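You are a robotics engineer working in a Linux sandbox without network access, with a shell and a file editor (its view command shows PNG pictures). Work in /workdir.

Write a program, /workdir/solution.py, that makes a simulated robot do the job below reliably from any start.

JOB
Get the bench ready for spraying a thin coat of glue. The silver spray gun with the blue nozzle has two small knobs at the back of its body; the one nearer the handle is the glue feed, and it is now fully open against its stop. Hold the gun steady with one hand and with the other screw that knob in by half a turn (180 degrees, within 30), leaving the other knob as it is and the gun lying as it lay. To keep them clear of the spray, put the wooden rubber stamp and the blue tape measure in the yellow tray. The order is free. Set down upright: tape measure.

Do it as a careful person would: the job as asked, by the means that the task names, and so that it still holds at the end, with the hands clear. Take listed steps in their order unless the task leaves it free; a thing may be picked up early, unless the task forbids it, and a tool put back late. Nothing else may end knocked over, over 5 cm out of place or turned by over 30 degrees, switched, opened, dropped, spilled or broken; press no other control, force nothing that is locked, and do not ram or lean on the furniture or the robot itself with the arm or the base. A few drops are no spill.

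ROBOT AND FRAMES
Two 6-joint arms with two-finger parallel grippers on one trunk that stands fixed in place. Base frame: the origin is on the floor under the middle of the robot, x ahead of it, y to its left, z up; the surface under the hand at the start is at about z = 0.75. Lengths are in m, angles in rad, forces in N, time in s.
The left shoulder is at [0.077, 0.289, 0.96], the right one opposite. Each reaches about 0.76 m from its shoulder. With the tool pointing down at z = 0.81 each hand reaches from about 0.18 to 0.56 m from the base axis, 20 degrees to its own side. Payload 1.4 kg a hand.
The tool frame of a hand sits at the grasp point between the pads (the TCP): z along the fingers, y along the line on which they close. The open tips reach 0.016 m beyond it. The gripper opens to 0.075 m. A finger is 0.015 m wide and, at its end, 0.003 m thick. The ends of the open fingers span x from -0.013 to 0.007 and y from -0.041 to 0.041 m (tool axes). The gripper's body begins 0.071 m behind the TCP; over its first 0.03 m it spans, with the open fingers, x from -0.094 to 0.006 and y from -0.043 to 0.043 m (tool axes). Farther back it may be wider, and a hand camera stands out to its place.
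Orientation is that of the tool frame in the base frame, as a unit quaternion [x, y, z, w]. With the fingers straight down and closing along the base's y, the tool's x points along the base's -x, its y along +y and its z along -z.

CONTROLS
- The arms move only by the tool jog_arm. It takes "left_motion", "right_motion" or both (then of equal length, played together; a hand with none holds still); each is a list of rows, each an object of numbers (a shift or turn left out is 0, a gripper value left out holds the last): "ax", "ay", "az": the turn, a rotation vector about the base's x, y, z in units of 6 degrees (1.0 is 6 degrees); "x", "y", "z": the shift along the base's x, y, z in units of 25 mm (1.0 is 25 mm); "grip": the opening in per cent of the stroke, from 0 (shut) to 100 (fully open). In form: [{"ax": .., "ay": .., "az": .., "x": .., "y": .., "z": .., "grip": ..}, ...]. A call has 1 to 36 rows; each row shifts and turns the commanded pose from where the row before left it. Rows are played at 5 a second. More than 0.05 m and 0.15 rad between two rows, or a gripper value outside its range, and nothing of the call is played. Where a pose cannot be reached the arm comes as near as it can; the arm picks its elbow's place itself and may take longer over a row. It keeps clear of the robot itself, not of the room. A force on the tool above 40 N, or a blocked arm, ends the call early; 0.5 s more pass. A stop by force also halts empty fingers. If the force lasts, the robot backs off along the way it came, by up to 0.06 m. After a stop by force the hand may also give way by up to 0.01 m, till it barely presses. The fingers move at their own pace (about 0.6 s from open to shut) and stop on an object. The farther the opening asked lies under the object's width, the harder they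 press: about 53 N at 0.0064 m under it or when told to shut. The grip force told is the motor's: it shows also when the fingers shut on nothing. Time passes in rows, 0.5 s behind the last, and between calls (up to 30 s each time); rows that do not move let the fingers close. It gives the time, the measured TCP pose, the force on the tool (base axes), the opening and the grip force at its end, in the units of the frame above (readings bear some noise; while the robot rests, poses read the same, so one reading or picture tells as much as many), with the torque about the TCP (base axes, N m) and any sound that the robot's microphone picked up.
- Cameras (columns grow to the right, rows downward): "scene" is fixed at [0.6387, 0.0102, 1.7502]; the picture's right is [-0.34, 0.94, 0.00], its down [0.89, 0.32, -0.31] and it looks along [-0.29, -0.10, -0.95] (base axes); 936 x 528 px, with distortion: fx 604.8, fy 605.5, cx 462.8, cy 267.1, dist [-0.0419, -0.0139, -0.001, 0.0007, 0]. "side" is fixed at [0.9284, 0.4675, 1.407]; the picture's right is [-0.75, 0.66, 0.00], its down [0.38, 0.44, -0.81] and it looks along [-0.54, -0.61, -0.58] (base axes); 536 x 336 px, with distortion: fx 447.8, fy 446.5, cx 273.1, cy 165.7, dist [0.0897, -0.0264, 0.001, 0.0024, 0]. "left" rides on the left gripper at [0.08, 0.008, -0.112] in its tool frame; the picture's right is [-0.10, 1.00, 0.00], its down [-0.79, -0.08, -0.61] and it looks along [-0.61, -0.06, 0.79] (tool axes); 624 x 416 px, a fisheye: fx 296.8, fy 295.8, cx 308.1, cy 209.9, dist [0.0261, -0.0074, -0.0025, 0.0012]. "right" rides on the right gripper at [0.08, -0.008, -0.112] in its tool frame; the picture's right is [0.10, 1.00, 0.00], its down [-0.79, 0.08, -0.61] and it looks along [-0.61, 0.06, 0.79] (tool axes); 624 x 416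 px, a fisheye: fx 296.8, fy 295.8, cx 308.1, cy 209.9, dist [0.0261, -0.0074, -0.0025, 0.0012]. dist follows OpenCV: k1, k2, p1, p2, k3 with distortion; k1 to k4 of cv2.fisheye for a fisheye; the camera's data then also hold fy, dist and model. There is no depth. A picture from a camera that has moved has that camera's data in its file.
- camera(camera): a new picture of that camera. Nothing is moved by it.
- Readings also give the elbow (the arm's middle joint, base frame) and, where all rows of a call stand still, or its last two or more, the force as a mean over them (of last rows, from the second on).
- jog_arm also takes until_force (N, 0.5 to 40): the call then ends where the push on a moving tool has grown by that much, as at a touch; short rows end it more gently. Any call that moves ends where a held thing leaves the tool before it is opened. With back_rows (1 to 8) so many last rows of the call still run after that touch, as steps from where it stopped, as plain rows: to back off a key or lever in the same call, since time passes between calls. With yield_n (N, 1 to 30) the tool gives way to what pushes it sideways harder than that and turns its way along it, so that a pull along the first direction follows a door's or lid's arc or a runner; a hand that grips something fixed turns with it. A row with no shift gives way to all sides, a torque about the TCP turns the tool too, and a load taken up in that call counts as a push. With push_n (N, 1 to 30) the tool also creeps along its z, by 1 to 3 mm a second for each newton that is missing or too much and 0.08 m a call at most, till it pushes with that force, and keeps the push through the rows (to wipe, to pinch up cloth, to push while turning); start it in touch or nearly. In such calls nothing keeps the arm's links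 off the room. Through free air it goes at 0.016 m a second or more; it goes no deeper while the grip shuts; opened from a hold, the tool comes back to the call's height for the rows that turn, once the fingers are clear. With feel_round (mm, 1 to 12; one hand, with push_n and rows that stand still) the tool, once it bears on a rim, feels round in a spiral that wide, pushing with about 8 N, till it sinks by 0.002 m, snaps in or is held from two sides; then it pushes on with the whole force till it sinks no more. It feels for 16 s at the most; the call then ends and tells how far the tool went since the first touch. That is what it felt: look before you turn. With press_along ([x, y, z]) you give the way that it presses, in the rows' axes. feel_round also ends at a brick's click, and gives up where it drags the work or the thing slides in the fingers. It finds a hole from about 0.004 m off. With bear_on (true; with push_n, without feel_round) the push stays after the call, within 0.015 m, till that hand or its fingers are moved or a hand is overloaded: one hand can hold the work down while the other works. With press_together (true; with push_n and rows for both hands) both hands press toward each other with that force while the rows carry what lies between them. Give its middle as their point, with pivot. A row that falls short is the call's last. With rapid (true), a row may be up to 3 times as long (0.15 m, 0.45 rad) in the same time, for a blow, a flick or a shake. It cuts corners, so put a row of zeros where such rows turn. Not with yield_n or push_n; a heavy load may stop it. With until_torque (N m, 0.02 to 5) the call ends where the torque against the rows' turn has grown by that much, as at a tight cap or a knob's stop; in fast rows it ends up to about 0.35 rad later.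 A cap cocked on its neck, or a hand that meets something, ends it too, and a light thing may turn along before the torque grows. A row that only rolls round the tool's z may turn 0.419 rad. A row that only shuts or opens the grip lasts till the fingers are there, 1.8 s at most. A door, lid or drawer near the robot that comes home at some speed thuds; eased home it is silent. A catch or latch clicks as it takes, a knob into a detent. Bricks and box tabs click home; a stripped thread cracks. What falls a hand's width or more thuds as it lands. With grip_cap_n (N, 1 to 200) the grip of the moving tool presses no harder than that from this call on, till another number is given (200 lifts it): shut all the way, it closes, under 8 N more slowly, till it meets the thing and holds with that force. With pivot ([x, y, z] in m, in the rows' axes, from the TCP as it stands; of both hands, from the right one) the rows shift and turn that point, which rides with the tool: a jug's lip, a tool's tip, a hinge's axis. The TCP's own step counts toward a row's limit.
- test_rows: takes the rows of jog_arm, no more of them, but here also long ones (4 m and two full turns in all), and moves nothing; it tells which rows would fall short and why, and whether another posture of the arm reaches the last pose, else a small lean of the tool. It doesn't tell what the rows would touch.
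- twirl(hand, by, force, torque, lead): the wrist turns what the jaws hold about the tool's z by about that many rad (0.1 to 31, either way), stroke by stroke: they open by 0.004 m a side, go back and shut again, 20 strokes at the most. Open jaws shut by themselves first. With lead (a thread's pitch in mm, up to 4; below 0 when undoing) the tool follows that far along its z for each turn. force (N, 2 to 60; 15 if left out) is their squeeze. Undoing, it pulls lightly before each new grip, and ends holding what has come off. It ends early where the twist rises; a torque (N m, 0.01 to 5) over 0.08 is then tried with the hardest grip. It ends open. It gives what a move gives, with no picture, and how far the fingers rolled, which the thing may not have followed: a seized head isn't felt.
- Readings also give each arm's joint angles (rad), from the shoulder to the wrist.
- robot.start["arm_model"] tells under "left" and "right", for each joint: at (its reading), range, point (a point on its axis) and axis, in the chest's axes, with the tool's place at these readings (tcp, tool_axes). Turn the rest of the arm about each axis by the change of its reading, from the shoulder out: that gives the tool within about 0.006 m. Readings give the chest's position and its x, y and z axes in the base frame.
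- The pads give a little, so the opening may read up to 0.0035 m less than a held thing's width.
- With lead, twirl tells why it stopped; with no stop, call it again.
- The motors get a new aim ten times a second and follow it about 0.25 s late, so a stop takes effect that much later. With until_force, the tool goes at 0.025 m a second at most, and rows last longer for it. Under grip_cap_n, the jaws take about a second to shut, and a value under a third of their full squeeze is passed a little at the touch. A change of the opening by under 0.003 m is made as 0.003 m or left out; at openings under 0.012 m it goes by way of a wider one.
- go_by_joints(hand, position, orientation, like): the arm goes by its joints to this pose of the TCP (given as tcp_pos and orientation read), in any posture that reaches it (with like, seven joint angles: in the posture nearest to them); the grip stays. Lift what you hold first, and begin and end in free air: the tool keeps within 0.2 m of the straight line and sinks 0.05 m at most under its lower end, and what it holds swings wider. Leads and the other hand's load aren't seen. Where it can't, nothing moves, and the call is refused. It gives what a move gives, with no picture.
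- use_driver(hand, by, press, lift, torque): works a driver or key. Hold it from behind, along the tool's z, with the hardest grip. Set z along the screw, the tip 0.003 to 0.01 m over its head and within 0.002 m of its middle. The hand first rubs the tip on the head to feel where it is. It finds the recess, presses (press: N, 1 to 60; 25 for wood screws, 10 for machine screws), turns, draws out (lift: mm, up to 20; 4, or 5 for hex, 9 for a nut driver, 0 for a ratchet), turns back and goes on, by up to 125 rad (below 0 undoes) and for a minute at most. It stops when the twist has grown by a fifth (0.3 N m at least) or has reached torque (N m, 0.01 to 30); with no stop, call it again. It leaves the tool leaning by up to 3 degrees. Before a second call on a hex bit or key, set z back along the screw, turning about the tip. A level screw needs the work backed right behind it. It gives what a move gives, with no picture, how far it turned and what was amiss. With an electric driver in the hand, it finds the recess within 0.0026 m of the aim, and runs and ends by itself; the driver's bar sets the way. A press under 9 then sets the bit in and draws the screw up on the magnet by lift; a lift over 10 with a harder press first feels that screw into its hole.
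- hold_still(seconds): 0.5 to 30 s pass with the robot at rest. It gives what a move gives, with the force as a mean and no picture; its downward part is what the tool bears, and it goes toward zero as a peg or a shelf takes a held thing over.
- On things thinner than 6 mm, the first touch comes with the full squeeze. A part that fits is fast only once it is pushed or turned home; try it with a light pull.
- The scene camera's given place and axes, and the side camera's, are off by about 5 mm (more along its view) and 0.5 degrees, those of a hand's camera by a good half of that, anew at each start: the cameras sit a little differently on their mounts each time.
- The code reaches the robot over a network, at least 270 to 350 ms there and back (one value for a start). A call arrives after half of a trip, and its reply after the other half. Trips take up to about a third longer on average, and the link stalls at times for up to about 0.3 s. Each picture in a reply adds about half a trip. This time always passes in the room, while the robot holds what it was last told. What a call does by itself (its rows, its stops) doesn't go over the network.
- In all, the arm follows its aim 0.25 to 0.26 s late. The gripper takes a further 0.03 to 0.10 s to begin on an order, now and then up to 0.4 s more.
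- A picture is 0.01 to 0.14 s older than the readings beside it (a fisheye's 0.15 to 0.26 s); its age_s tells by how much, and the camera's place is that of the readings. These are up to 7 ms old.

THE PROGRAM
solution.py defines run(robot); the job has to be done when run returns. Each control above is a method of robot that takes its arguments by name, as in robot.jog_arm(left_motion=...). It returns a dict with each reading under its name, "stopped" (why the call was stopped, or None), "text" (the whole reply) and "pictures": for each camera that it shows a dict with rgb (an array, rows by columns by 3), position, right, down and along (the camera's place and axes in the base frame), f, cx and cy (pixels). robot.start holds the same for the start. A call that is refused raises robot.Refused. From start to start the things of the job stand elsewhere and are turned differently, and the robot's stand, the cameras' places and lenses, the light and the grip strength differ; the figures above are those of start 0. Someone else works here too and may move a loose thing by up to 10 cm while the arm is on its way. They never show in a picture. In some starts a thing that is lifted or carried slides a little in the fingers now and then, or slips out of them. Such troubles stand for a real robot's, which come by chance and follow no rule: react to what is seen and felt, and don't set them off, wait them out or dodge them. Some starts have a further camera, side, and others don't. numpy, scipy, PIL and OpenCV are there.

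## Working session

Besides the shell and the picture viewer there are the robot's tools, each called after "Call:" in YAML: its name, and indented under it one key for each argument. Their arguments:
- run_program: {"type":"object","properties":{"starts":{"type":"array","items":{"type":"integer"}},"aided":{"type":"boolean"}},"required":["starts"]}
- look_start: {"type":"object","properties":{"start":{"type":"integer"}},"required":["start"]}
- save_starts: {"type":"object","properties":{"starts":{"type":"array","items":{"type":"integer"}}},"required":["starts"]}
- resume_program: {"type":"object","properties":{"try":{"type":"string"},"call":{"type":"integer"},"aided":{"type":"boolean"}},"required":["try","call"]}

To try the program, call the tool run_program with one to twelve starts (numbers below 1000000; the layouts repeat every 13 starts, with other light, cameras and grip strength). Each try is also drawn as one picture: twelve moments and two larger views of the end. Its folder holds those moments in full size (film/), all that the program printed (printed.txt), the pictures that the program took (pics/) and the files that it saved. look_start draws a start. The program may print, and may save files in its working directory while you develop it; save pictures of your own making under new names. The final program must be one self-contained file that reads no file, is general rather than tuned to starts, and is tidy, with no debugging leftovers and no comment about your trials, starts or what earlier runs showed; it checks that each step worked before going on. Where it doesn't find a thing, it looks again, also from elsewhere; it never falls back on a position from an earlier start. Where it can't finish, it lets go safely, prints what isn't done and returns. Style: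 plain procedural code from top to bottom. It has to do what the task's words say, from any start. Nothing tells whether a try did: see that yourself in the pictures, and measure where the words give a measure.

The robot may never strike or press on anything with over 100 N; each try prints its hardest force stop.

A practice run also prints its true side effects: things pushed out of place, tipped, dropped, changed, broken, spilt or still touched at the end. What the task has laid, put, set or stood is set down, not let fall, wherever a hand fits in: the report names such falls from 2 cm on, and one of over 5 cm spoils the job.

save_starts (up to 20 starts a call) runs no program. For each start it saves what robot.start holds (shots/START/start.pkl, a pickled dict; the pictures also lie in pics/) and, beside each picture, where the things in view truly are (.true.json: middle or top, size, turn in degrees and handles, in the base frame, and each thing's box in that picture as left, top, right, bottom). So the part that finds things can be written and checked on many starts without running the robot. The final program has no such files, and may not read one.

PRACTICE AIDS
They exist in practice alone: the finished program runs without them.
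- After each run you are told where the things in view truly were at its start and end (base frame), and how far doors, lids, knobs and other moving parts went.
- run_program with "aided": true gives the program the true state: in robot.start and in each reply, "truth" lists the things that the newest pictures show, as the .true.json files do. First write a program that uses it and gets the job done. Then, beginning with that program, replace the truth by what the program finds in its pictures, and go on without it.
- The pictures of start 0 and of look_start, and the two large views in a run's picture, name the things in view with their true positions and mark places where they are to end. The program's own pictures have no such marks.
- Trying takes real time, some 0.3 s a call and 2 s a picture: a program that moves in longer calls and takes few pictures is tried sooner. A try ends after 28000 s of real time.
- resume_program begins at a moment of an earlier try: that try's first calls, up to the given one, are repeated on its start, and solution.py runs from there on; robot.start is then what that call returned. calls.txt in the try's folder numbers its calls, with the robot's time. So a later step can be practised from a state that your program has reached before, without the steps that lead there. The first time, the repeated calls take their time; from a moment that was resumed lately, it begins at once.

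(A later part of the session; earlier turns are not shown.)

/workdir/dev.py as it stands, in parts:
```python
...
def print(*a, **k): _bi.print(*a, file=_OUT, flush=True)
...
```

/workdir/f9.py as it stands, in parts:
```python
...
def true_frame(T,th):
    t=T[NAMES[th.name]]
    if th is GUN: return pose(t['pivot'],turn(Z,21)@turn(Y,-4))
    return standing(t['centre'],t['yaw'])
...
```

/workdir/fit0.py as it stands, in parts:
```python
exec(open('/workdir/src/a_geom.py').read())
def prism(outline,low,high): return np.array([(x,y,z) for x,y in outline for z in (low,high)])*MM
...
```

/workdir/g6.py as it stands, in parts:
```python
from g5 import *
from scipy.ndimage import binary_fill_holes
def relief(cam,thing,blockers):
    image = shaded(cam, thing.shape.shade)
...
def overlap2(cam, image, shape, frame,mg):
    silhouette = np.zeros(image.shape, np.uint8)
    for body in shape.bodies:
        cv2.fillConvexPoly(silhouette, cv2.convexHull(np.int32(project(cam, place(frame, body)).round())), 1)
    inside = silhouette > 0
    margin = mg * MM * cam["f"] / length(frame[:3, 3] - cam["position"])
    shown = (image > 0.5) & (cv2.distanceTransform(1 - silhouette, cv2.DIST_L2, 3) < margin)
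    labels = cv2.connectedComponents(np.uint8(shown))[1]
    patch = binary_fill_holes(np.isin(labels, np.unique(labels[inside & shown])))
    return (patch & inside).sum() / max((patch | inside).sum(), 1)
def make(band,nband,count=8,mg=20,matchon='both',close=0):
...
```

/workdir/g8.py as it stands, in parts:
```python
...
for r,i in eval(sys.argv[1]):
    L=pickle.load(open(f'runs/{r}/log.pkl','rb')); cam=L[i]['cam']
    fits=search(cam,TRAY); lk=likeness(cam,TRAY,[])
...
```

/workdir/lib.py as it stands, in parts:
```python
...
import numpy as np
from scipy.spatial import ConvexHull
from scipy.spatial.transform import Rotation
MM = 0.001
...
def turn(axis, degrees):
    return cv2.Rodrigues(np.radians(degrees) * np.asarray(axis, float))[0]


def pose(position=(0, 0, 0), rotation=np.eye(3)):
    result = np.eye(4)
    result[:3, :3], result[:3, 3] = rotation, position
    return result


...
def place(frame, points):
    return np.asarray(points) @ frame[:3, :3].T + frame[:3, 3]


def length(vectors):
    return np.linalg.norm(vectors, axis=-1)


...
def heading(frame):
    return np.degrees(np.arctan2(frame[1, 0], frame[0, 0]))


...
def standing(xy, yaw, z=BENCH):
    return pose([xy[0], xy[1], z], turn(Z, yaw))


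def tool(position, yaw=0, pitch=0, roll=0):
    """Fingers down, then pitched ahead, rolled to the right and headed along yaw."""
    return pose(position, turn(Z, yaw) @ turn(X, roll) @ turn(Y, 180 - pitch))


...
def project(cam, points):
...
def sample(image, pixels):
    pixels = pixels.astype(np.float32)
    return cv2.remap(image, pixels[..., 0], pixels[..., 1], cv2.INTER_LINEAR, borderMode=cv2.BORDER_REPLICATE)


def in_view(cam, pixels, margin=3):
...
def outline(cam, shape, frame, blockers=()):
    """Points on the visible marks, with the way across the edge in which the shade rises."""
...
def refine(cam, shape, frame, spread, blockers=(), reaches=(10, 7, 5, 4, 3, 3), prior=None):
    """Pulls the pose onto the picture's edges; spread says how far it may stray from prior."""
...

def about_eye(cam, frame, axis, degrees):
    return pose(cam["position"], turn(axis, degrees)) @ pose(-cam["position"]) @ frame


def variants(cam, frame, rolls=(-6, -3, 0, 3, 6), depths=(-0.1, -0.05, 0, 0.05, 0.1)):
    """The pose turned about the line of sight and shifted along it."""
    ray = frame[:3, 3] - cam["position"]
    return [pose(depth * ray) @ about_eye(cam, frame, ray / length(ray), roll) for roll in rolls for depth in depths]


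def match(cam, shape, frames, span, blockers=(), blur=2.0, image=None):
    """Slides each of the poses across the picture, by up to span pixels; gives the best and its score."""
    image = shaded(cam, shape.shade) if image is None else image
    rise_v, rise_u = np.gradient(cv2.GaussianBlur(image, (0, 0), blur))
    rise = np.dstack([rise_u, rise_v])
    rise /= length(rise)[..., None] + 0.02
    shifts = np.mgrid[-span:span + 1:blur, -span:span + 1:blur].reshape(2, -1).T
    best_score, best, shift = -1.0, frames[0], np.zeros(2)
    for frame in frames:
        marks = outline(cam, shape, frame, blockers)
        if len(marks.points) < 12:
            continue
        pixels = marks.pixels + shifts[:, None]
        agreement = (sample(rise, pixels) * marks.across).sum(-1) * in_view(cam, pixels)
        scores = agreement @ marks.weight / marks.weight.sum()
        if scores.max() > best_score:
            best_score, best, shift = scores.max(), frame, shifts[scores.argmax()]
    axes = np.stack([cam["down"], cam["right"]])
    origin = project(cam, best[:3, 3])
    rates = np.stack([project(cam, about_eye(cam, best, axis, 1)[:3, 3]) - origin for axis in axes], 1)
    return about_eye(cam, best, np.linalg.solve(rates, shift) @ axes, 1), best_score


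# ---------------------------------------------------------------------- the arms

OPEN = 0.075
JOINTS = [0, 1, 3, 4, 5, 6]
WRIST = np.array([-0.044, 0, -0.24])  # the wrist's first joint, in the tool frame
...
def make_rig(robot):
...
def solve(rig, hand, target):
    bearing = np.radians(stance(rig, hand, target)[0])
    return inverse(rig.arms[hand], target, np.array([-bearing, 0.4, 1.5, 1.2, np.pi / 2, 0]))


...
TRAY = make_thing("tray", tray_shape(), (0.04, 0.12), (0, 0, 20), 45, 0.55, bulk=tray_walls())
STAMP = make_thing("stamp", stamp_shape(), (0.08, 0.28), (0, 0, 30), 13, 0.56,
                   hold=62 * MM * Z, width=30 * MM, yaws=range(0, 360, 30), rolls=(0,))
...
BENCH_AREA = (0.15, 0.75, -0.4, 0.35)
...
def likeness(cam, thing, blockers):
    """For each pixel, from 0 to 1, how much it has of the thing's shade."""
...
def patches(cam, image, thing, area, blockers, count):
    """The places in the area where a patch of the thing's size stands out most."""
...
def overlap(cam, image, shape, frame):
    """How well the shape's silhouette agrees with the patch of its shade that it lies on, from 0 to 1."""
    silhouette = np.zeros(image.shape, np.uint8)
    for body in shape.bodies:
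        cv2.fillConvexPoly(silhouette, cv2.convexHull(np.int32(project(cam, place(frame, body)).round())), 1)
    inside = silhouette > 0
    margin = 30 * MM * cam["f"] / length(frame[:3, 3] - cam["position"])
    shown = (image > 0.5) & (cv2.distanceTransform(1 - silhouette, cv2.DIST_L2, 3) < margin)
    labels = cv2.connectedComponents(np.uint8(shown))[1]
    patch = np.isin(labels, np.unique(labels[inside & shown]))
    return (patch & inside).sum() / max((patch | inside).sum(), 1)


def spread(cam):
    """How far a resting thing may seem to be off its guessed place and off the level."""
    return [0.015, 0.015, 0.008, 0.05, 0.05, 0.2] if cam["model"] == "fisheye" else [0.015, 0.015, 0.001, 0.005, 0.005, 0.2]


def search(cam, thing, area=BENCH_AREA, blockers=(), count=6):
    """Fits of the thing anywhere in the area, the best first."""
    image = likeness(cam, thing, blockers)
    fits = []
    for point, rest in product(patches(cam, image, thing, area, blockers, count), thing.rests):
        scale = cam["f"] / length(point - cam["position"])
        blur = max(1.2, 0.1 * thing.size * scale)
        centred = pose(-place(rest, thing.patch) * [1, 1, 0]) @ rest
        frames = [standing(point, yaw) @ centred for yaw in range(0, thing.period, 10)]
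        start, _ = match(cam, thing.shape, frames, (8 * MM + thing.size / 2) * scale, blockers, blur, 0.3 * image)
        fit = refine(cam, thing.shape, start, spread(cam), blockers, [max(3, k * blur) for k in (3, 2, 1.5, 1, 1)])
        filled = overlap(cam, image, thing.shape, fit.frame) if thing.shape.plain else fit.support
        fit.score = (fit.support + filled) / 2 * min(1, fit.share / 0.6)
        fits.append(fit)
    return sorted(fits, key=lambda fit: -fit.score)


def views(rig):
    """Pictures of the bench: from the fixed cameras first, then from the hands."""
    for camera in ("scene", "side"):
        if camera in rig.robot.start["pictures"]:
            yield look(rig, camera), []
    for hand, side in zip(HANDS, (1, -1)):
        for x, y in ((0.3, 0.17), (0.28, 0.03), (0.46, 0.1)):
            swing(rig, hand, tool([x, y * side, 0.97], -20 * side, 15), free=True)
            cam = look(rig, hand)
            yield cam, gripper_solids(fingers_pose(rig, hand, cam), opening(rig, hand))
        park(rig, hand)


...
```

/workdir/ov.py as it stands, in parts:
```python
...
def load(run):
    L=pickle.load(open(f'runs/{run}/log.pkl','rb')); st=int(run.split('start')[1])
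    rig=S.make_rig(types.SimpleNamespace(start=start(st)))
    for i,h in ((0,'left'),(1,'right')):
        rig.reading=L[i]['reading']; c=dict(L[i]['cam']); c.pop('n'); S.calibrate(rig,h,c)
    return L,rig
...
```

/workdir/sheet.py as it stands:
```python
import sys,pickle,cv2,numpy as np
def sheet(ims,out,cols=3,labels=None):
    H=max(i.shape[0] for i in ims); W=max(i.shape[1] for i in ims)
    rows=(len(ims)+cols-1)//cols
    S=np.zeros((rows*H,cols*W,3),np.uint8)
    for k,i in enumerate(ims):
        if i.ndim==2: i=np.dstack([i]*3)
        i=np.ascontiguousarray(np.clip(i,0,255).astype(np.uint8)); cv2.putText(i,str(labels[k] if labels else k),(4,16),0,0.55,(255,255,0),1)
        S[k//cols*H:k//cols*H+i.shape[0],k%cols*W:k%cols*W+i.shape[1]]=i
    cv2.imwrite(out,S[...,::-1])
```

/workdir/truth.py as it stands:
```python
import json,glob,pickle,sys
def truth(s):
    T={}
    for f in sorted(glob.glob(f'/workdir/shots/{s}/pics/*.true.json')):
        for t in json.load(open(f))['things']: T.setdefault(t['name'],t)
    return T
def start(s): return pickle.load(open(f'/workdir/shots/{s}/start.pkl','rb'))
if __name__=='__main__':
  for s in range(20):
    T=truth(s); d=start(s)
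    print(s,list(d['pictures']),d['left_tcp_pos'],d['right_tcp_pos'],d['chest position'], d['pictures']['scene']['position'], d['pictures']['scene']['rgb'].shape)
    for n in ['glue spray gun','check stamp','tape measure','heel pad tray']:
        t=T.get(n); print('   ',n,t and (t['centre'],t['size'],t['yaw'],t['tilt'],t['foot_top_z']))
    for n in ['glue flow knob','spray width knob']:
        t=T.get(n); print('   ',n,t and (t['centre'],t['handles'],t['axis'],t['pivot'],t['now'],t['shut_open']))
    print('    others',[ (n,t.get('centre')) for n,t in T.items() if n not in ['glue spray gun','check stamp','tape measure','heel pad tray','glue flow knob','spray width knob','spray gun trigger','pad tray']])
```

Call:
run_program:
  starts: [219,232,233,204,216,207,200,212,215,218,224,227]

```text
start 219: the program ran to its end; ended at 16 s after 10 calls; force stops 0; side effects: none; picture: runs/020_start219/film.png
truly, at the start (base frame, m): glue spray gun middle [0.618, -0.128, 0.771], turned 21.0 degrees; glue flow knob middle [0.527, -0.111, 0.765], turned to 360.0 degrees (shut 0.0, open 360.0); check stamp middle [0.263, -0.006, 0.789], turned -21.0 degrees; pad tray top [0.294, 0.151, 0.754], turned 79.0 degrees; tape measure middle [0.431, 0.155, 0.783], turned -47.0 degrees; heel pad tray middle [0.294, 0.151, 0.77], turned 79.0 degrees; spray width knob middle [0.527, -0.088, 0.765], turned to 180.0 degrees (shut 0.0, open 180.0); medium foam insole middle [0.696, 0.176, 0.755], turned -179.0 degrees; blue air hose middle [0.591, -0.649, 0.797]; medium foam insole middle [0.7, 0.179, 0.758], turned -180.0 degrees; blue crate lid middle [0.658, -0.495, 0.757], turned -90.0 degrees
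truly, at the end (base frame, m): glue spray gun middle [0.618, -0.128, 0.771], turned 21.0 degrees; glue flow knob middle [0.527, -0.111, 0.765], turned to 360.0 degrees (shut 0.0, open 360.0); check stamp middle [0.263, -0.006, 0.789], turned -21.0 degrees; pad tray top [0.294, 0.151, 0.754], turned 79.0 degrees; tape measure middle [0.431, 0.155, 0.783], turned -47.0 degrees; heel pad tray middle [0.294, 0.151, 0.77], turned 79.0 degrees; spray width knob middle [0.527, -0.088, 0.765], turned to 180.0 degrees (shut 0.0, open 180.0); spray gun trigger middle [0.624, -0.126, 0.771], turned to -0.0 degrees (shut 0.0, open 16.0); blue air hose middle [0.591, -0.649, 0.797]
truly, parts that move: glue flow knob turns from 0 (shut) to 360 (open) degrees: 360 at the start, 360 to 360 on the way, 360 at the end; spray width knob turns from 0 (shut) to 180 (open) degrees: 180 at the start, 180 to 180 on the way, 180 at the end; spray gun trigger turns from 0 (shut) to 16 (open) degrees: -0 at the start, -0 to -0 on the way, -0 at the end

start 232: the program ran to its end; ended at 16 s after 10 calls; force stops 0; side effects: none; picture: runs/020_start232/film.png
truly, at the start (base frame, m): glue spray gun middle [0.618, -0.128, 0.771], turned 21.0 degrees; glue flow knob middle [0.527, -0.111, 0.765], turned to 360.0 degrees (shut 0.0, open 360.0); check stamp middle [0.263, -0.006, 0.789], turned -21.0 degrees; pad tray top [0.294, 0.151, 0.754], turned 79.0 degrees; tape measure middle [0.431, 0.155, 0.783], turned -47.0 degrees; heel pad tray middle [0.294, 0.151, 0.77], turned 79.0 degrees; blue air hose middle [0.591, -0.649, 0.797]; blue crate lid middle [0.658, -0.495, 0.757], turned -90.0 degrees; spray width knob middle [0.527, -0.088, 0.765],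 turned to 180.0 degrees (shut 0.0, open 180.0)
truly, at the end (base frame, m): glue spray gun middle [0.618, -0.128, 0.771], turned 21.0 degrees; glue flow knob middle [0.527, -0.111, 0.765], turned to 360.0 degrees (shut 0.0, open 360.0); check stamp middle [0.263, -0.006, 0.789], turned -21.0 degrees; pad tray top [0.294, 0.151, 0.754], turned 79.0 degrees; tape measure middle [0.431, 0.155, 0.783], turned -47.0 degrees; heel pad tray middle [0.294, 0.151, 0.77], turned 79.0 degrees; spray width knob middle [0.527, -0.088, 0.765], turned to 180.0 degrees (shut 0.0, open 180.0); spray gun trigger middle [0.624, -0.126, 0.771], turned to -0.0 degrees (shut 0.0, open 16.0); blue air hose middle [0.591, -0.649, 0.797]; medium foam insole middle [0.696, 0.176, 0.755], turned -179.0 degrees
truly, parts that move: glue flow knob turns from 0 (shut) to 360 (open) degrees: 360 at the start, 360 to 360 on the way, 360 at the end; spray width knob turns from 0 (shut) to 180 (open) degrees: 180 at the start, 180 to 180 on the way, 180 at the end; spray gun trigger turns from 0 (shut) to 16 (open) degrees: -0 at the start, -0 to -0 on the way, -0 at the end

start 233: the program ran to its end; ended at 18 s after 10 calls; force stops 0; side effects: none; picture: runs/020_start233/film.png
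truly, at the start (base frame, m): glue spray gun middle [0.618, -0.128, 0.771], turned 21.0 degrees; glue flow knob middle [0.527, -0.111, 0.765], turned to 360.0 degrees (shut 0.0, open 360.0); check stamp middle [0.423, -0.204, 0.789], turned 151.0 degrees; pad tray top [0.299, 0.151, 0.754], turned -41.0 degrees; tape measure middle [0.397, -0.03, 0.783], turned 32.0 degrees; heel pad tray middle [0.299, 0.151, 0.77], turned -41.0 degrees; spray width knob middle [0.527, -0.088, 0.765], turned to 180.0 degrees (shut 0.0, open 180.0); spray gun trigger middle [0.624, -0.126, 0.771], turned to -0.0 degrees (shut 0.0, open 16.0); crumpled film scrap middle [0.718, -0.259, 0.755]; medium foam insole middle [0.696, 0.176, 0.755], turned -179.0 degrees; medium foam insole middle [0.7, 0.179, 0.758], turned -180.0 degrees
truly, at the end (base frame, m): glue spray gun middle [0.618, -0.128, 0.771], turned 21.0 degrees; glue flow knob middle [0.527, -0.111, 0.765], turned to 360.0 degrees (shut 0.0, open 360.0); check stamp middle [0.423, -0.204, 0.789], turned 151.0 degrees; pad tray top [0.299, 0.151, 0.754], turned -41.0 degrees; tape measure middle [0.397, -0.03, 0.783], turned 32.0 degrees; heel pad tray middle [0.299, 0.151, 0.77], turned -41.0 degrees; spray width knob middle [0.527, -0.088, 0.765], turned to 180.0 degrees (shut 0.0, open 180.0); spray gun trigger middle [0.624, -0.126, 0.771], turned to -0.0 degrees (shut 0.0, open 16.0); blue air hose middle [0.591, -0.649, 0.797]; blue crate lid middle [0.658, -0.495, 0.757], turned -90.0 degrees
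truly, parts that move: glue flow knob turns from 0 (shut) to 360 (open) degrees: 360 at the start, 360 to 360 on the way, 360 at the end; spray width knob turns from 0 (shut) to 180 (open) degrees: 180 at the start, 180 to 180 on the way, 180 at the end; spray gun trigger turns from 0 (shut) to 16 (open) degrees: -0 at the start, -0 to -0 on the way, -0 at the end

start 204: the program ran to its end; ended at 18 s after 10 calls; force stops 0; side effects: none; picture: runs/020_start204/film.png
truly, at the start (base frame, m): glue spray gun middle [0.618, -0.128, 0.771], turned 21.0 degrees; glue flow knob middle [0.527, -0.111, 0.765], turned to 360.0 degrees (shut 0.0, open 360.0); check stamp middle [0.38, -0.139, 0.789], turned 156.0 degrees; pad tray top [0.327, 0.0, 0.754], turned -172.0 degrees; tape measure middle [0.461, 0.196, 0.783], turned -114.0 degrees; heel pad tray middle [0.327, 0.0, 0.77], turned -172.0 degrees; spray width knob middle [0.527, -0.088, 0.765], turned to 180.0 degrees (shut 0.0, open 180.0); spray gun trigger middle [0.624, -0.126, 0.771], turned to -0.0 degrees (shut 0.0, open 16.0); medium foam insole middle [0.696, 0.176, 0.755], turned -179.0 degrees; medium foam insole middle [0.7, 0.179, 0.758], turned -180.0 degrees
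truly, at the end (base frame, m): glue spray gun middle [0.618, -0.128, 0.771], turned 21.0 degrees; glue flow knob middle [0.527, -0.111, 0.765], turned to 360.0 degrees (shut 0.0, open 360.0); check stamp middle [0.38, -0.139, 0.789], turned 156.0 degrees; pad tray top [0.327, 0.0, 0.754], turned -172.0 degrees; tape measure middle [0.461, 0.196, 0.783], turned -114.0 degrees; heel pad tray middle [0.327, 0.0, 0.77], turned -172.0 degrees; spray width knob middle [0.527, -0.088, 0.765], turned to 180.0 degrees (shut 0.0, open 180.0); spray gun trigger middle [0.624, -0.126, 0.771], turned to -0.0 degrees (shut 0.0, open 16.0); blue air hose middle [0.591, -0.649, 0.797]
truly, parts that move: glue flow knob turns from 0 (shut) to 360 (open) degrees: 360 at the start, 360 to 360 on the way, 360 at the end; spray width knob turns from 0 (shut) to 180 (open) degrees: 180 at the start, 180 to 180 on the way, 180 at the end; spray gun trigger turns from 0 (shut) to 16 (open) degrees: -0 at the start, -0 to -0 on the way, -0 at the end

start 216: the program ran to its end; ended at 17 s after 10 calls; force stops 0; side effects: none; picture: runs/020_start216/film.png
truly, at the start (base frame, m): glue spray gun middle [0.618, -0.128, 0.771], turned 21.0 degrees; glue flow knob middle [0.527, -0.111, 0.765], turned to 360.0 degrees (shut 0.0, open 360.0); check stamp middle [0.306, -0.194, 0.789], turned 151.0 degrees; pad tray top [0.298, -0.006, 0.754], turned -91.0 degrees; tape measure middle [0.431, 0.041, 0.783], turned -22.0 degrees; heel pad tray middle [0.298, -0.006, 0.77], turned -91.0 degrees; spray width knob middle [0.527, -0.088, 0.765], turned to 180.0 degrees (shut 0.0, open 180.0); spray gun trigger middle [0.624, -0.126, 0.771], turned to -0.0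 degrees (shut 0.0, open 16.0)
truly, at the end (base frame, m): glue spray gun middle [0.618, -0.128, 0.771], turned 21.0 degrees; glue flow knob middle [0.527, -0.111, 0.765], turned to 360.0 degrees (shut 0.0, open 360.0); check stamp middle [0.306, -0.194, 0.789], turned 151.0 degrees; pad tray top [0.298, -0.006, 0.754], turned -91.0 degrees; tape measure middle [0.431, 0.041, 0.783], turned -22.0 degrees; heel pad tray middle [0.298, -0.006, 0.77], turned -91.0 degrees; spray width knob middle [0.527, -0.088, 0.765], turned to 180.0 degrees (shut 0.0, open 180.0); spray gun trigger middle [0.624, -0.126, 0.771], turned to -0.0 degrees (shut 0.0, open 16.0); blue air hose middle [0.591, -0.649, 0.797]
truly, parts that move: glue flow knob turns from 0 (shut) to 360 (open) degrees: 360 at the start, 360 to 360 on the way, 360 at the end; spray width knob turns from 0 (shut) to 180 (open) degrees: 180 at the start, 180 to 180 on the way, 180 at the end; spray gun trigger turns from 0 (shut) to 16 (open) degrees: -0 at the start, -0 to -0 on the way, -0 at the end

start 207: the program ran to its end; ended at 17 s after 10 calls; force stops 0; side effects: none; picture: runs/020_start207/film.png
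truly, at the start (base frame, m): glue spray gun middle [0.618, -0.127, 0.771], turned 21.0 degrees; glue flow knob middle [0.527, -0.111, 0.765], turned to 360.0 degrees (shut 0.0, open 360.0); check stamp middle [0.423, -0.204, 0.789], turned 151.0 degrees; pad tray top [0.299, 0.151, 0.754], turned -41.0 degrees; tape measure middle [0.397, -0.03, 0.783], turned 32.0 degrees; heel pad tray middle [0.299, 0.151, 0.77], turned -41.0 degrees; spray width knob middle [0.527, -0.088, 0.765], turned to 180.0 degrees (shut 0.0, open 180.0); spray gun trigger middle [0.624, -0.126, 0.771], turned to -0.0 degrees (shut 0.0, open 16.0); medium foam insole middle [0.696, 0.176, 0.755], turned -179.0 degrees; medium foam insole middle [0.7, 0.179, 0.758], turned -180.0 degrees; blue air hose middle [0.591, -0.649, 0.797]
truly, at the end (base frame, m): glue spray gun middle [0.618, -0.127, 0.771], turned 21.0 degrees; glue flow knob middle [0.527, -0.111, 0.765], turned to 360.0 degrees (shut 0.0, open 360.0); check stamp middle [0.423, -0.204, 0.789], turned 151.0 degrees; pad tray top [0.299, 0.151, 0.754], turned -41.0 degrees; tape measure middle [0.397, -0.03, 0.783], turned 32.0 degrees; heel pad tray middle [0.299, 0.151, 0.77], turned -41.0 degrees; spray width knob middle [0.527, -0.088, 0.765], turned to 180.0 degrees (shut 0.0, open 180.0); spray gun trigger middle [0.624, -0.126, 0.771], turned to -0.0 degrees (shut 0.0, open 16.0); blue air hose middle [0.591, -0.649, 0.797]; blue crate lid middle [0.658, -0.495, 0.757], turned -90.0 degrees
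truly, parts that move: glue flow knob turns from 0 (shut) to 360 (open) degrees: 360 at the start, 360 to 360 on the way, 360 at the end; spray width knob turns from 0 (shut) to 180 (open) degrees: 180 at the start, 180 to 180 on the way, 180 at the end; spray gun trigger turns from 0 (shut) to 16 (open) degrees: -0 at the start, -0 to -0 on the way, -0 at the end

start 200: the program ran to its end; ended at 17 s after 10 calls; force stops 0; side effects: none; picture: runs/020_start200/film.png
truly, at the start (base frame, m): glue spray gun middle [0.618, -0.078, 0.771], turned 21.0 degrees; glue flow knob middle [0.527, -0.061, 0.765], turned to 360.0 degrees (shut 0.0, open 360.0); check stamp middle [0.397, -0.08, 0.789], turned 10.0 degrees; pad tray top [0.266, 0.05, 0.754], turned 85.0 degrees; tape measure middle [0.449, 0.045, 0.783], turned -128.0 degrees; heel pad tray middle [0.266, 0.05, 0.77], turned 85.0 degrees; spray width knob middle [0.527, -0.038, 0.765], turned to 180.0 degrees (shut 0.0, open 180.0); spray gun trigger middle [0.624, -0.076, 0.771], turned to -0.0 degrees (shut 0.0, open 16.0); medium foam insole middle [0.696, 0.226, 0.755], turned -179.0 degrees; medium foam insole middle [0.7, 0.229, 0.758], turned -180.0 degrees
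truly, at the end (base frame, m): glue spray gun middle [0.618, -0.078, 0.771], turned 21.0 degrees; glue flow knob middle [0.527, -0.061, 0.765], turned to 360.0 degrees (shut 0.0, open 360.0); check stamp middle [0.397, -0.08, 0.789], turned 10.0 degrees; pad tray top [0.266, 0.05, 0.754], turned 85.0 degrees; tape measure middle [0.449, 0.045, 0.783], turned -128.0 degrees; heel pad tray middle [0.266, 0.05, 0.77], turned 85.0 degrees; spray width knob middle [0.527, -0.038, 0.765], turned to 180.0 degrees (shut 0.0, open 180.0); spray gun trigger middle [0.624, -0.076, 0.771], turned to -0.0 degrees (shut 0.0, open 16.0); blue air hose middle [0.591, -0.599, 0.797]; blue crate lid middle [0.658, -0.445, 0.757], turned -90.0 degrees
truly, parts that move: glue flow knob turns from 0 (shut) to 360 (open) degrees: 360 at the start, 360 to 360 on the way, 360 at the end; spray width knob turns from 0 (shut) to 180 (open) degrees: 180 at the start, 180 to 180 on the way, 180 at the end; spray gun trigger turns from 0 (shut) to 16 (open) degrees: -0 at the start, -0 to -0 on the way, -0 at the end

start 212: the program ran to its end; ended at 16 s after 10 calls; force stops 0; side effects: none; picture: runs/020_start212/film.png
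truly, at the start (base frame, m): glue spray gun middle [0.668, -0.078, 0.771], turned 21.0 degrees; glue flow knob middle [0.577, -0.061, 0.765], turned to 360.0 degrees (shut 0.0, open 360.0); check stamp middle [0.39, -0.214, 0.789], turned 159.0 degrees; pad tray top [0.339, 0.103, 0.754], turned -24.0 degrees; tape measure middle [0.508, 0.202, 0.783], turned -60.0 degrees; heel pad tray middle [0.339, 0.103, 0.77], turned -24.0 degrees; blue air hose middle [0.641, -0.599, 0.797]; spray width knob middle [0.577, -0.039, 0.765], turned to 180.0 degrees (shut 0.0, open 180.0); blue crate lid middle [0.708, -0.445, 0.757], turned -90.0 degrees
truly, at the end (base frame, m): glue spray gun middle [0.668, -0.078, 0.771], turned 21.0 degrees; glue flow knob middle [0.577, -0.061, 0.765], turned to 360.0 degrees (shut 0.0, open 360.0); check stamp middle [0.39, -0.214, 0.789], turned 159.0 degrees; pad tray top [0.339, 0.103, 0.754], turned -24.0 degrees; tape measure middle [0.508, 0.202, 0.783], turned -60.0 degrees; heel pad tray middle [0.339, 0.103, 0.77], turned -24.0 degrees; spray width knob middle [0.577, -0.039, 0.765], turned to 180.0 degrees (shut 0.0, open 180.0); blue air hose middle [0.641, -0.599, 0.797]; spray gun trigger middle [0.674, -0.076, 0.771], turned to -0.0 degrees (shut 0.0, open 16.0)
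truly, parts that move: glue flow knob turns from 0 (shut) to 360 (open) degrees: 360 at the start, 360 to 360 on the way, 360 at the end; spray width knob turns from 0 (shut) to 180 (open) degrees: 180 at the start, 180 to 180 on the way, 180 at the end; spray gun trigger turns from 0 (shut) to 16 (open) degrees: -0 at the start, -0 to -0 on the way, -0 at the end

start 215: the program ran to its end; ended at 17 s after 10 calls; force stops 0; side effects: none; picture: runs/020_start215/film.png
truly, at the start (base frame, m): glue spray gun middle [0.618, -0.128, 0.771], turned 21.0 degrees; glue flow knob middle [0.527, -0.111, 0.765], turned to 360.0 degrees (shut 0.0, open 360.0); check stamp middle [0.307, -0.232, 0.789], turned -124.0 degrees; pad tray top [0.314, -0.051, 0.754], turned -145.0 degrees; tape measure middle [0.469, 0.133, 0.783], turned 50.0 degrees; heel pad tray middle [0.314, -0.051, 0.77], turned -145.0 degrees; spray width knob middle [0.527, -0.088, 0.765], turned to 180.0 degrees (shut 0.0, open 180.0); spray gun trigger middle [0.624, -0.126, 0.771], turned to -0.0 degrees (shut 0.0, open 16.0); medium foam insole middle [0.696, 0.176, 0.755], turned -179.0 degrees; medium foam insole middle [0.7, 0.179, 0.758], turned -180.0 degrees
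truly, at the end (base frame, m): glue spray gun middle [0.618, -0.128, 0.771], turned 21.0 degrees; glue flow knob middle [0.527, -0.111, 0.765], turned to 360.0 degrees (shut 0.0, open 360.0); check stamp middle [0.307, -0.232, 0.789], turned -124.0 degrees; pad tray top [0.314, -0.051, 0.754], turned -145.0 degrees; tape measure middle [0.469, 0.133, 0.783], turned 50.0 degrees; heel pad tray middle [0.314, -0.051, 0.77], turned -145.0 degrees; spray width knob middle [0.527, -0.088, 0.765], turned to 180.0 degrees (shut 0.0, open 180.0); spray gun trigger middle [0.624, -0.126, 0.771], turned to -0.0 degrees (shut 0.0, open 16.0); blue air hose middle [0.591, -0.649, 0.797]
truly, parts that move: glue flow knob turns from 0 (shut) to 360 (open) degrees: 360 at the start, 360 to 360 on the way, 360 at the end; spray width knob turns from 0 (shut) to 180 (open) degrees: 180 at the start, 180 to 180 on the way, 180 at the end; spray gun trigger turns from 0 (shut) to 16 (open) degrees: -0 at the start, -0 to -0 on the way, -0 at the end

start 218: the program ran to its end; ended at 14 s after 9 calls; force stops 0; side effects: none; picture: runs/020_start218/film.png
truly, at the start (base frame, m): glue spray gun middle [0.618, -0.128, 0.771], turned 21.0 degrees; glue flow knob middle [0.527, -0.111, 0.765], turned to 360.0 degrees (shut 0.0, open 360.0); check stamp middle [0.442, -0.127, 0.789], turned -76.0 degrees; pad tray top [0.336, 0.145, 0.754], turned -99.0 degrees; tape measure middle [0.442, -0.016, 0.783], turned -174.0 degrees; heel pad tray middle [0.336, 0.145, 0.77], turned -99.0 degrees; spray width knob middle [0.527, -0.088, 0.765], turned to 180.0 degrees (shut 0.0, open 180.0); blue air hose middle [0.591, -0.649, 0.797]; spray gun trigger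 middle [0.624, -0.126, 0.771], turned to -0.0 degrees (shut 0.0, open 16.0); medium foam insole middle [0.696, 0.176, 0.755], turned -179.0 degrees; medium foam insole middle [0.7, 0.179, 0.758], turned -180.0 degrees
truly, at the end (base frame, m): glue spray gun middle [0.618, -0.128, 0.771], turned 21.0 degrees; glue flow knob middle [0.527, -0.111, 0.765], turned to 360.0 degrees (shut 0.0, open 360.0); check stamp middle [0.442, -0.127, 0.789], turned -76.0 degrees; pad tray top [0.336, 0.145, 0.754], turned -99.0 degrees; tape measure middle [0.442, -0.016, 0.783], turned -174.0 degrees; heel pad tray middle [0.336, 0.145, 0.77], turned -99.0 degrees; spray width knob middle [0.527, -0.088, 0.765], turned to 180.0 degrees (shut 0.0, open 180.0); spray gun trigger middle [0.624, -0.126, 0.771], turned to -0.0 degrees (shut 0.0, open 16.0); blue air hose middle [0.591, -0.649, 0.797]
truly, parts that move: glue flow knob turns from 0 (shut) to 360 (open) degrees: 360 at the start, 360 to 360 on the way, 360 at the end; spray width knob turns from 0 (shut) to 180 (open) degrees: 180 at the start, 180 to 180 on the way, 180 at the end; spray gun trigger turns from 0 (shut) to 16 (open) degrees: -0 at the start, -0 to -0 on the way, -0 at the end

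start 224: the program ran to its end; ended at 18 s after 10 calls; force stops 0; side effects: none; picture: runs/020_start224/film.png
truly, at the start (base frame, m): glue spray gun middle [0.618, -0.128, 0.771], turned 21.0 degrees; glue flow knob middle [0.527, -0.111, 0.765], turned to 360.0 degrees (shut 0.0, open 360.0); check stamp middle [0.27, -0.102, 0.789], turned -1.0 degrees; pad tray top [0.314, 0.139, 0.754], turned -95.0 degrees; tape measure middle [0.457, 0.086, 0.783], turned -99.0 degrees; heel pad tray middle [0.314, 0.139, 0.77], turned -95.0 degrees; blue air hose middle [0.591, -0.649, 0.797]; spray width knob middle [0.527, -0.088, 0.765], turned to 180.0 degrees (shut 0.0, open 180.0); blue crate lid middle [0.658, -0.495, 0.757], turned -90.0 degrees; woven sack of foam blanks middle [0.708, -0.491, 0.824], turned -89.0 degrees; medium foam insole middle [0.696, 0.176, 0.755], turned -179.0 degrees; spray gun trigger middle [0.624, -0.126, 0.771], turned to -0.0 degrees (shut 0.0, open 16.0); medium foam insole middle [0.7, 0.179, 0.758], turned -180.0 degrees; yellow glue hose middle [0.769, -0.456, 0.901]
truly, at the end (base frame, m): glue spray gun middle [0.618, -0.128, 0.771], turned 21.0 degrees; glue flow knob middle [0.527, -0.111, 0.765], turned to 360.0 degrees (shut 0.0, open 360.0); check stamp middle [0.27, -0.102, 0.789], turned -1.0 degrees; pad tray top [0.314, 0.139, 0.754], turned -95.0 degrees; tape measure middle [0.457, 0.086, 0.783], turned -99.0 degrees; heel pad tray middle [0.314, 0.139, 0.77], turned -95.0 degrees; spray width knob middle [0.527, -0.088, 0.765], turned to 180.0 degrees (shut 0.0, open 180.0); spray gun trigger middle [0.624, -0.126, 0.771], turned to -0.0 degrees (shut 0.0, open 16.0); blue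 air hose middle [0.591, -0.649, 0.797]; medium foam insole middle [0.696, 0.176, 0.755], turned -179.0 degrees
truly, parts that move: glue flow knob turns from 0 (shut) to 360 (open) degrees: 360 at the start, 360 to 360 on the way, 360 at the end; spray width knob turns from 0 (shut) to 180 (open) degrees: 180 at the start, 180 to 180 on the way, 180 at the end; spray gun trigger turns from 0 (shut) to 16 (open) degrees: -0 at the start, -0 to -0 on the way, -0 at the end

start 227: the program ran to its end; ended at 17 s after 10 calls; force stops 0; side effects: none; picture: runs/020_start227/film.png
truly, at the start (base frame, m): glue spray gun middle [0.618, -0.128, 0.771], turned 21.0 degrees; glue flow knob middle [0.527, -0.111, 0.765], turned to 360.0 degrees (shut 0.0, open 360.0); check stamp middle [0.27, -0.099, 0.789], turned -93.0 degrees; pad tray top [0.295, 0.134, 0.754], turned -24.0 degrees; tape measure middle [0.441, -0.027, 0.783], turned 116.0 degrees; heel pad tray middle [0.295, 0.134, 0.77], turned -24.0 degrees; spray width knob middle [0.527, -0.088, 0.765], turned to 180.0 degrees (shut 0.0, open 180.0); spray gun trigger middle [0.624, -0.126, 0.771], turned to -0.0 degrees (shut 0.0, open 16.0); crumpled film scrap middle [0.718, -0.259, 0.755]; medium foam insole middle [0.696, 0.176, 0.755], turned -179.0 degrees; medium foam insole middle [0.7, 0.179, 0.758], turned -180.0 degrees
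truly, at the end (base frame, m): glue spray gun middle [0.618, -0.128, 0.771], turned 21.0 degrees; glue flow knob middle [0.527, -0.111, 0.765], turned to 360.0 degrees (shut 0.0, open 360.0); check stamp middle [0.27, -0.099, 0.789], turned -93.0 degrees; pad tray top [0.295, 0.134, 0.754], turned -24.0 degrees; tape measure middle [0.441, -0.027, 0.783], turned 116.0 degrees; heel pad tray middle [0.295, 0.134, 0.77], turned -24.0 degrees; spray width knob middle [0.527, -0.088, 0.765], turned to 180.0 degrees (shut 0.0, open 180.0); spray gun trigger middle [0.624, -0.126, 0.771], turned to -0.0 degrees (shut 0.0, open 16.0); blue air hose middle [0.591, -0.649, 0.797]
truly, parts that move: glue flow knob turns from 0 (shut) to 360 (open) degrees: 360 at the start, 360 to 360 on the way, 360 at the end; spray width knob turns from 0 (shut) to 180 (open) degrees: 180 at the start, 180 to 180 on the way, 180 at the end; spray gun trigger turns from 0 (shut) to 16 (open) degrees: -0 at the start, -0 to -0 on the way, -0 at the end
```

```bash
cd /workdir && cat runs/020_start219/out.txt runs/020_start218/out.txt; cat > g9.py <<'E'
from lib import *
import truth
d=truth.start(0)
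rig=make_rig(SimpleNamespace(start=d))
print(rig.arms['left'].limits)
for z in (0.9,0.93,0.95):
  for p in (0,10):
    print('z',z,'pitch',p)
    for x in (0.25,0.3,0.35,0.4,0.46,0.5):
        print(x,' '.join('.' if solve(rig,'left',tool([x,y,z],-20,p)) is None else 'o' for y in np.arange(-0.1,0.31,0.04)))
E
python3 g9.py | paste - - - - - - -
```

```text
True
True
UNFINISHED the left hand cannot reach where it has to go
True
True
UNFINISHED the left hand cannot reach where it has to go
[[-2.58309  3.01942]	 [-1.53589  2.05949]	 [ 0.03491  3.05433]	 [-1.53589  1.53589]	 [ 0.03491  3.10669]	 [-2.05949  2.05949]]	z 0.9 pitch 0
0.25 o o o o o o o o o o o	0.3 . o o o o o o o o o o	0.35 . . o o o o o o o o o	0.4 . . . o o o o o o o o	0.46 . . . . . o o o o o o	0.5 . . . . . . . . o o o	z 0.9 pitch 10
0.25 o o o o o o o o o o o	0.3 o o o o o o o o o o o	0.35 o o o o o o o o o o o	0.4 . o o o o o o o o o o	0.46 . . . o o o o o o o o	0.5 . . . . . o o o o o o	z 0.93 pitch 0
0.25 o o o o o o o o o o o	0.3 . o o o o o o o o o o	0.35 . . o o o o o o o o o	0.4 . . . . o o o o o o o	0.46 . . . . . . o o o o o	0.5 . . . . . . . . . . .	z 0.93 pitch 10
0.25 o o o o o o o o o o o	0.3 o o o o o o o o o o o	0.35 . o o o o o o o o o o	0.4 . . o o o o o o o o o	0.46 . . . . o o o o o o o	0.5 . . . . . o o o o o o	z 0.95 pitch 0
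0.25 . o o o o o o o o o o	0.3 . . o o o o o o o o o	0.35 . . . o o o o o o o o	0.4 . . . . . o o o o o o	0.46 . . . . . . . . o o o	0.5 . . . . . . . . . . .	z 0.95 pitch 10
0.25 o o o o o o o o o o o	0.3 o o o o o o o o o o o	0.35 . o o o o o o o o o o	0.4 . . o o o o o o o o o	0.46 . . . . o o o o o o o	0.5 . . . . . . o o o o o	
```

```bash
cd /workdir && python3 - <<'E'
import re
s=open('src/c_fit.py').read()
i=s.index('def about_eye')
s=s[:i]+'''def about_eye(cam, frame, axis, degrees):
    return pose(cam["position"], turn(axis, degrees)) @ pose(-cam["position"]) @ frame


def variants(cam, frame):
    """The pose turned about the line of sight and shifted along it."""
    ray = frame[:3, 3] - cam["position"]
    return [pose(depth * ray) @ about_eye(cam, frame, ray / length(ray), roll)
            for roll, depth in product((-6, -3, 0, 3, 6), (-0.1, -0.05, 0, 0.05, 0.1))]


def slide(cam, frame, shift, level):
    """The pose that shows so many pixels farther on: moved over the bench if level, else turned about the camera."""
    def moved(a, b):
        if level:
            return pose([a * MM, b * MM, 0]) @ frame
        return about_eye(cam, frame, a * cam["down"] + b * cam["right"], 1)
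    rates = project(cam, [moved(1, 0)[:3, 3], moved(0, 1)[:3, 3]]) - project(cam, frame[:3, 3])
    return moved(*np.linalg.solve(rates.T, shift))


def match(cam, image, shape, frames, span, blur, blockers, level=True):
    """Slides each of the poses by up to span pixels to where it agrees best with the image; the best come first."""
    rise_v, rise_u = np.gradient(cv2.GaussianBlur(image, (0, 0), blur))
    rise = np.dstack([rise_u, rise_v])
    rise /= length(rise)[..., None] + 0.02
    shifts = np.mgrid[-span:span + 1:blur, -span:span + 1:blur].reshape(2, -1).T
    found = []
    for frame in frames:
        marks = outline(cam, shape, frame, blockers)
        if len(marks.points) >= 12:
            pixels = marks.pixels + shifts[:, None]
            agreement = (sample(rise, pixels) * marks.across).sum(-1) * in_view(cam, pixels)
            scores = agreement @ marks.weight / marks.weight.sum() * min(1, marks.share / 0.3)
            found.append((scores.max(), slide(cam, frame, shifts[scores.argmax()], level)))
    return [frame for _, frame in sorted(found, key=lambda pair: -pair[0])]
'''
open('src/c_fit.py','w').write(s)
s=open('src/e_find.py').read()
a=s.index('def search('); b=s.index('def views(')
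s=s[:a]+'''def search(cam, thing, area=BENCH_AREA, blockers=(), count=8):
    """Fits of the thing anywhere in the area, the best first."""
    image = likeness(cam, thing, blockers)
    fits = []
    for point, rest in product(patches(cam, image, thing, area, blockers, count), thing.rests):
        scale = cam["f"] / length(point - cam["position"])
        blur = max(1.2, 0.13 * thing.size * scale)
        centred = pose(-place(rest, thing.patch) * [1, 1, 0]) @ rest
        frames = [standing(point, yaw) @ centred for yaw in range(0, thing.period, 12)]
        for start in match(cam, 0.3 * image, thing.shape, frames, (10 * MM + thing.size) * scale, blur, blockers)[:4]:
            fit = refine(cam, thing.shape, start, spread(cam), blockers, [max(3, k * blur) for k in (3, 2, 1.5, 1, 1)])
            filled = overlap(cam, image, thing.shape, fit.frame) if thing.shape.plain else fit.support
            fit.score = (fit.support + filled) / 2 * min(1, fit.share / 0.6)
            fits.append(fit)
    return sorted(fits, key=lambda fit: -fit.score)


'''+s[b:]
s=s.replace('''    patch = np.isin(labels, np.unique(labels[inside & shown]))
''','''    patch = binary_fill_holes(np.isin(labels, np.unique(labels[inside & shown])))
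''')
s=s.replace('(0.08, 0.28), (0, 0, 30), 13','(0.03, 0.23), (0, 0, 35), 13')
open('src/e_find.py','w').write(s)
s=open('src/a_geom.py').read()
s=s.replace('from scipy.spatial import ConvexHull','from scipy.ndimage import binary_fill_holes\nfrom scipy.spatial import ConvexHull')
open('src/a_geom.py','w').write(s)
E
cat src/[a-z]_*.py > lib.py; cat > g10.py <<'E'
import pickle,sys,numpy as np,glob,time
import lib
from lib import *
import truth
from f9 import true_frame
def cases(kind):
    if kind=='scene':
        for s in (21,23,24,25,26,28,30,32):
            L=pickle.load(open(f'runs/014_start{s}/log.pkl','rb'))
            i=[k for k,e in enumerate(L) if e['name']=='scene'][-1]; yield s,L[i]['cam'],[]
    for d in sorted(glob.glob('runs/020_*')+glob.glob('runs/021_*')+(glob.glob('runs/01[567]_*') if kind=='scene' else [])):
        L=pickle.load(open(d+'/log.pkl','rb')); s=int(d.split('start')[1])
        for k,e in enumerate(L):
            if kind=='hand' and 'blockers' in e: yield f'{s}.{k}',e['cam'],e['blockers']
            elif e['name']==kind: yield s,e['cam'],[]; break
def evaluate(th,kind):
    G=[];B=[];out=[];t0=time.time()
    for s,cam,bl in cases(kind):
        F=true_frame(truth.truth(int(float(s))%13),th)
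        fits=search(cam,th,blockers=bl); lim=0.025 if kind!='hand' else 0.06
        near=lambda g: length((g.frame[:3,3]-F[:3,3])[:2])<lim
        good=[g for g in fits if near(g)]; bad=[g for g in fits if length((g.frame[:3,3]-F[:3,3])[:2])>0.06]
        g=good[0].score if good else 0; b=bad[0].score if bad else 0
        dy=(heading(good[0].frame)-heading(F)+90)%180-90 if good else 0
        G.append(g);B.append(b)
        if (g<th.sure+0.04 and kind!='hand') or b>th.sure-0.04 or (abs(dy)>15 and g>th.sure) or (fits and fits[0].score>max(g,b)): out.append('%s: %.2f/%.2f y%d'%(s,g,b,dy))
    print(th.name,kind,len(G),'good',np.percentile(G,[0,10,25,50,75]).round(2).tolist(),'bad',np.percentile(B,[50,90,100]).round(2).tolist(),'%.1fs each'%((time.time()-t0)/len(G))); print('  ',', '.join(out),flush=True)
if __name__=='__main__':
    for kind in sys.argv[1].split(','):
        for th in eval(sys.argv[2]): evaluate(th,kind)
E
export OMP_NUM_THREADS=1 OPENBLAS_NUM_THREADS=1; python3 g10.py scene "THINGS" > v/1.txt & python3 g10.py hand,side "THINGS" > v/2.txt; wait; cat v/1.txt v/2.txt
```

```text
spray gun scene 37 good [0.54, 0.57, 0.6, 0.64, 0.7] bad [0.27, 0.31, 0.33] 1.6s each
   
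tray scene 37 good [0.51, 0.83, 0.87, 0.89, 0.95] bad [0.1, 0.14, 0.15] 0.3s each
   207: 0.51/0.09 y89
tape measure scene 37 good [0.0, 0.81, 0.82, 0.86, 0.9] bad [0.56, 0.58, 0.65] 1.2s each
   21: 0.95/0.65 y-1, 207: 0.00/0.58 y0
stamp scene 37 good [0.62, 0.66, 0.74, 0.84, 0.89] bad [0.43, 0.56, 0.67] 1.1s each
   49: 0.88/0.63 y-1, 49: 0.90/0.63 y0, 52: 0.74/0.67 y-1, 56: 0.88/0.67 y0
spray gun hand 24 good [0.0, 0.0, 0.0, 0.0, 0.22] bad [0.32, 0.49, 0.57] 1.8s each
   204.5: 0.00/0.39 y0, 207.5: 0.00/0.48 y0, 215.5: 0.00/0.49 y0, 219.5: 0.00/0.48 y0, 227.5: 0.30/0.44 y-78, 232.5: 0.00/0.52 y0, 233.5: 0.27/0.57 y-69
tray hand 24 good [0.77, 0.88, 0.92, 0.94, 0.95] bad [0.0, 0.0, 0.69] 0.2s each
   219.5: 0.98/0.69 y0
tape measure hand 24 good [0.0, 0.44, 0.56, 0.84, 0.91] bad [0.6, 0.65, 0.7] 1.1s each
   204.4: 0.78/0.66 y0, 212.4: 0.58/0.70 y-2, 216.4: 0.53/0.65 y3, 216.5: 0.90/0.63 y1, 218.4: 0.00/0.64 y0, 219.4: 0.85/0.63 y-2, 232.5: 0.96/0.64 y0
stamp hand 24 good [0.0, 0.12, 0.53, 0.75, 0.85] bad [0.33, 0.35, 0.46] 1.1s each
   204.4: 0.76/0.37 y-21, 216.4: 0.72/0.28 y-19, 233.4: 0.69/0.32 y-17
spray gun side 12 good [0.65, 0.66, 0.69, 0.71, 0.73] bad [0.37, 0.42, 0.45] 1.1s each
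   204: 0.71/0.39 y-1, 212: 0.74/0.40 y0, 215: 0.70/0.40 y0, 216: 0.70/0.43 y0, 219: 0.73/0.45 y0, 233: 0.71/0.41 y-1
tray side 12 good [0.75, 0.81, 0.83, 0.89, 0.92] bad [0.11, 0.14, 0.16] 0.2s each
   
tape measure side 12 good [0.63, 0.81, 0.82, 0.85, 0.88] bad [0.56, 0.62, 0.65] 0.8s each
   200: 0.81/0.62 y-5, 204: 0.63/0.56 y0, 227: 0.95/0.65 y1
stamp side 12 good [0.53, 0.71, 0.73, 0.74, 0.77] bad [0.5, 0.62, 0.69] 0.7s each
   212: 0.74/0.69 y0, 216: 0.74/0.62 y-11, 219: 0.53/0.59 y4, 233: 0.77/0.59 y1
```

```bash
cd /workdir && cat > g11.py <<'E'
from g10 import *
from sheet import sheet
import cv2
ims=[];lab=[]
for r,i,th in eval(sys.argv[1]):
    L=pickle.load(open(f'runs/{r}/log.pkl','rb')); cam=L[i]['cam']; bl=L[i].get('blockers',[])
    fits=search(cam,th,blockers=bl); im=np.ascontiguousarray(np.clip(cam['rgb']*1.2,0,255).astype(np.uint8)); seen=[]
    for f in fits:
        if any(length(f.frame[:3,3]-p)<0.04 for p in seen) or len(seen)>2: continue
        seen.append(f.frame[:3,3]); m=outline(cam,th.shape,f.frame,bl)
        for p in m.pixels: cv2.circle(im,tuple(np.round(p).astype(int).tolist()),0,(0,255,0),-1)
        if len(m.pixels): cv2.putText(im,'%.2f'%f.score,tuple(np.round(m.pixels.max(0)).astype(int).tolist()),0,0.6,(255,255,0),2)
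    ims.append(cv2.resize(im,None,fx=0.75,fy=0.75,interpolation=cv2.INTER_AREA)); lab.append(f'{r} {i} {th.name}')
sheet(ims,'v/a.png',2,lab)
E
python3 g11.py "[('020_start207',2,TRAY),('017_start52',2,STAMP),('020_start233',5,GUN),('020_start212',4,TAPE)]"
```

```text
(no output)
```

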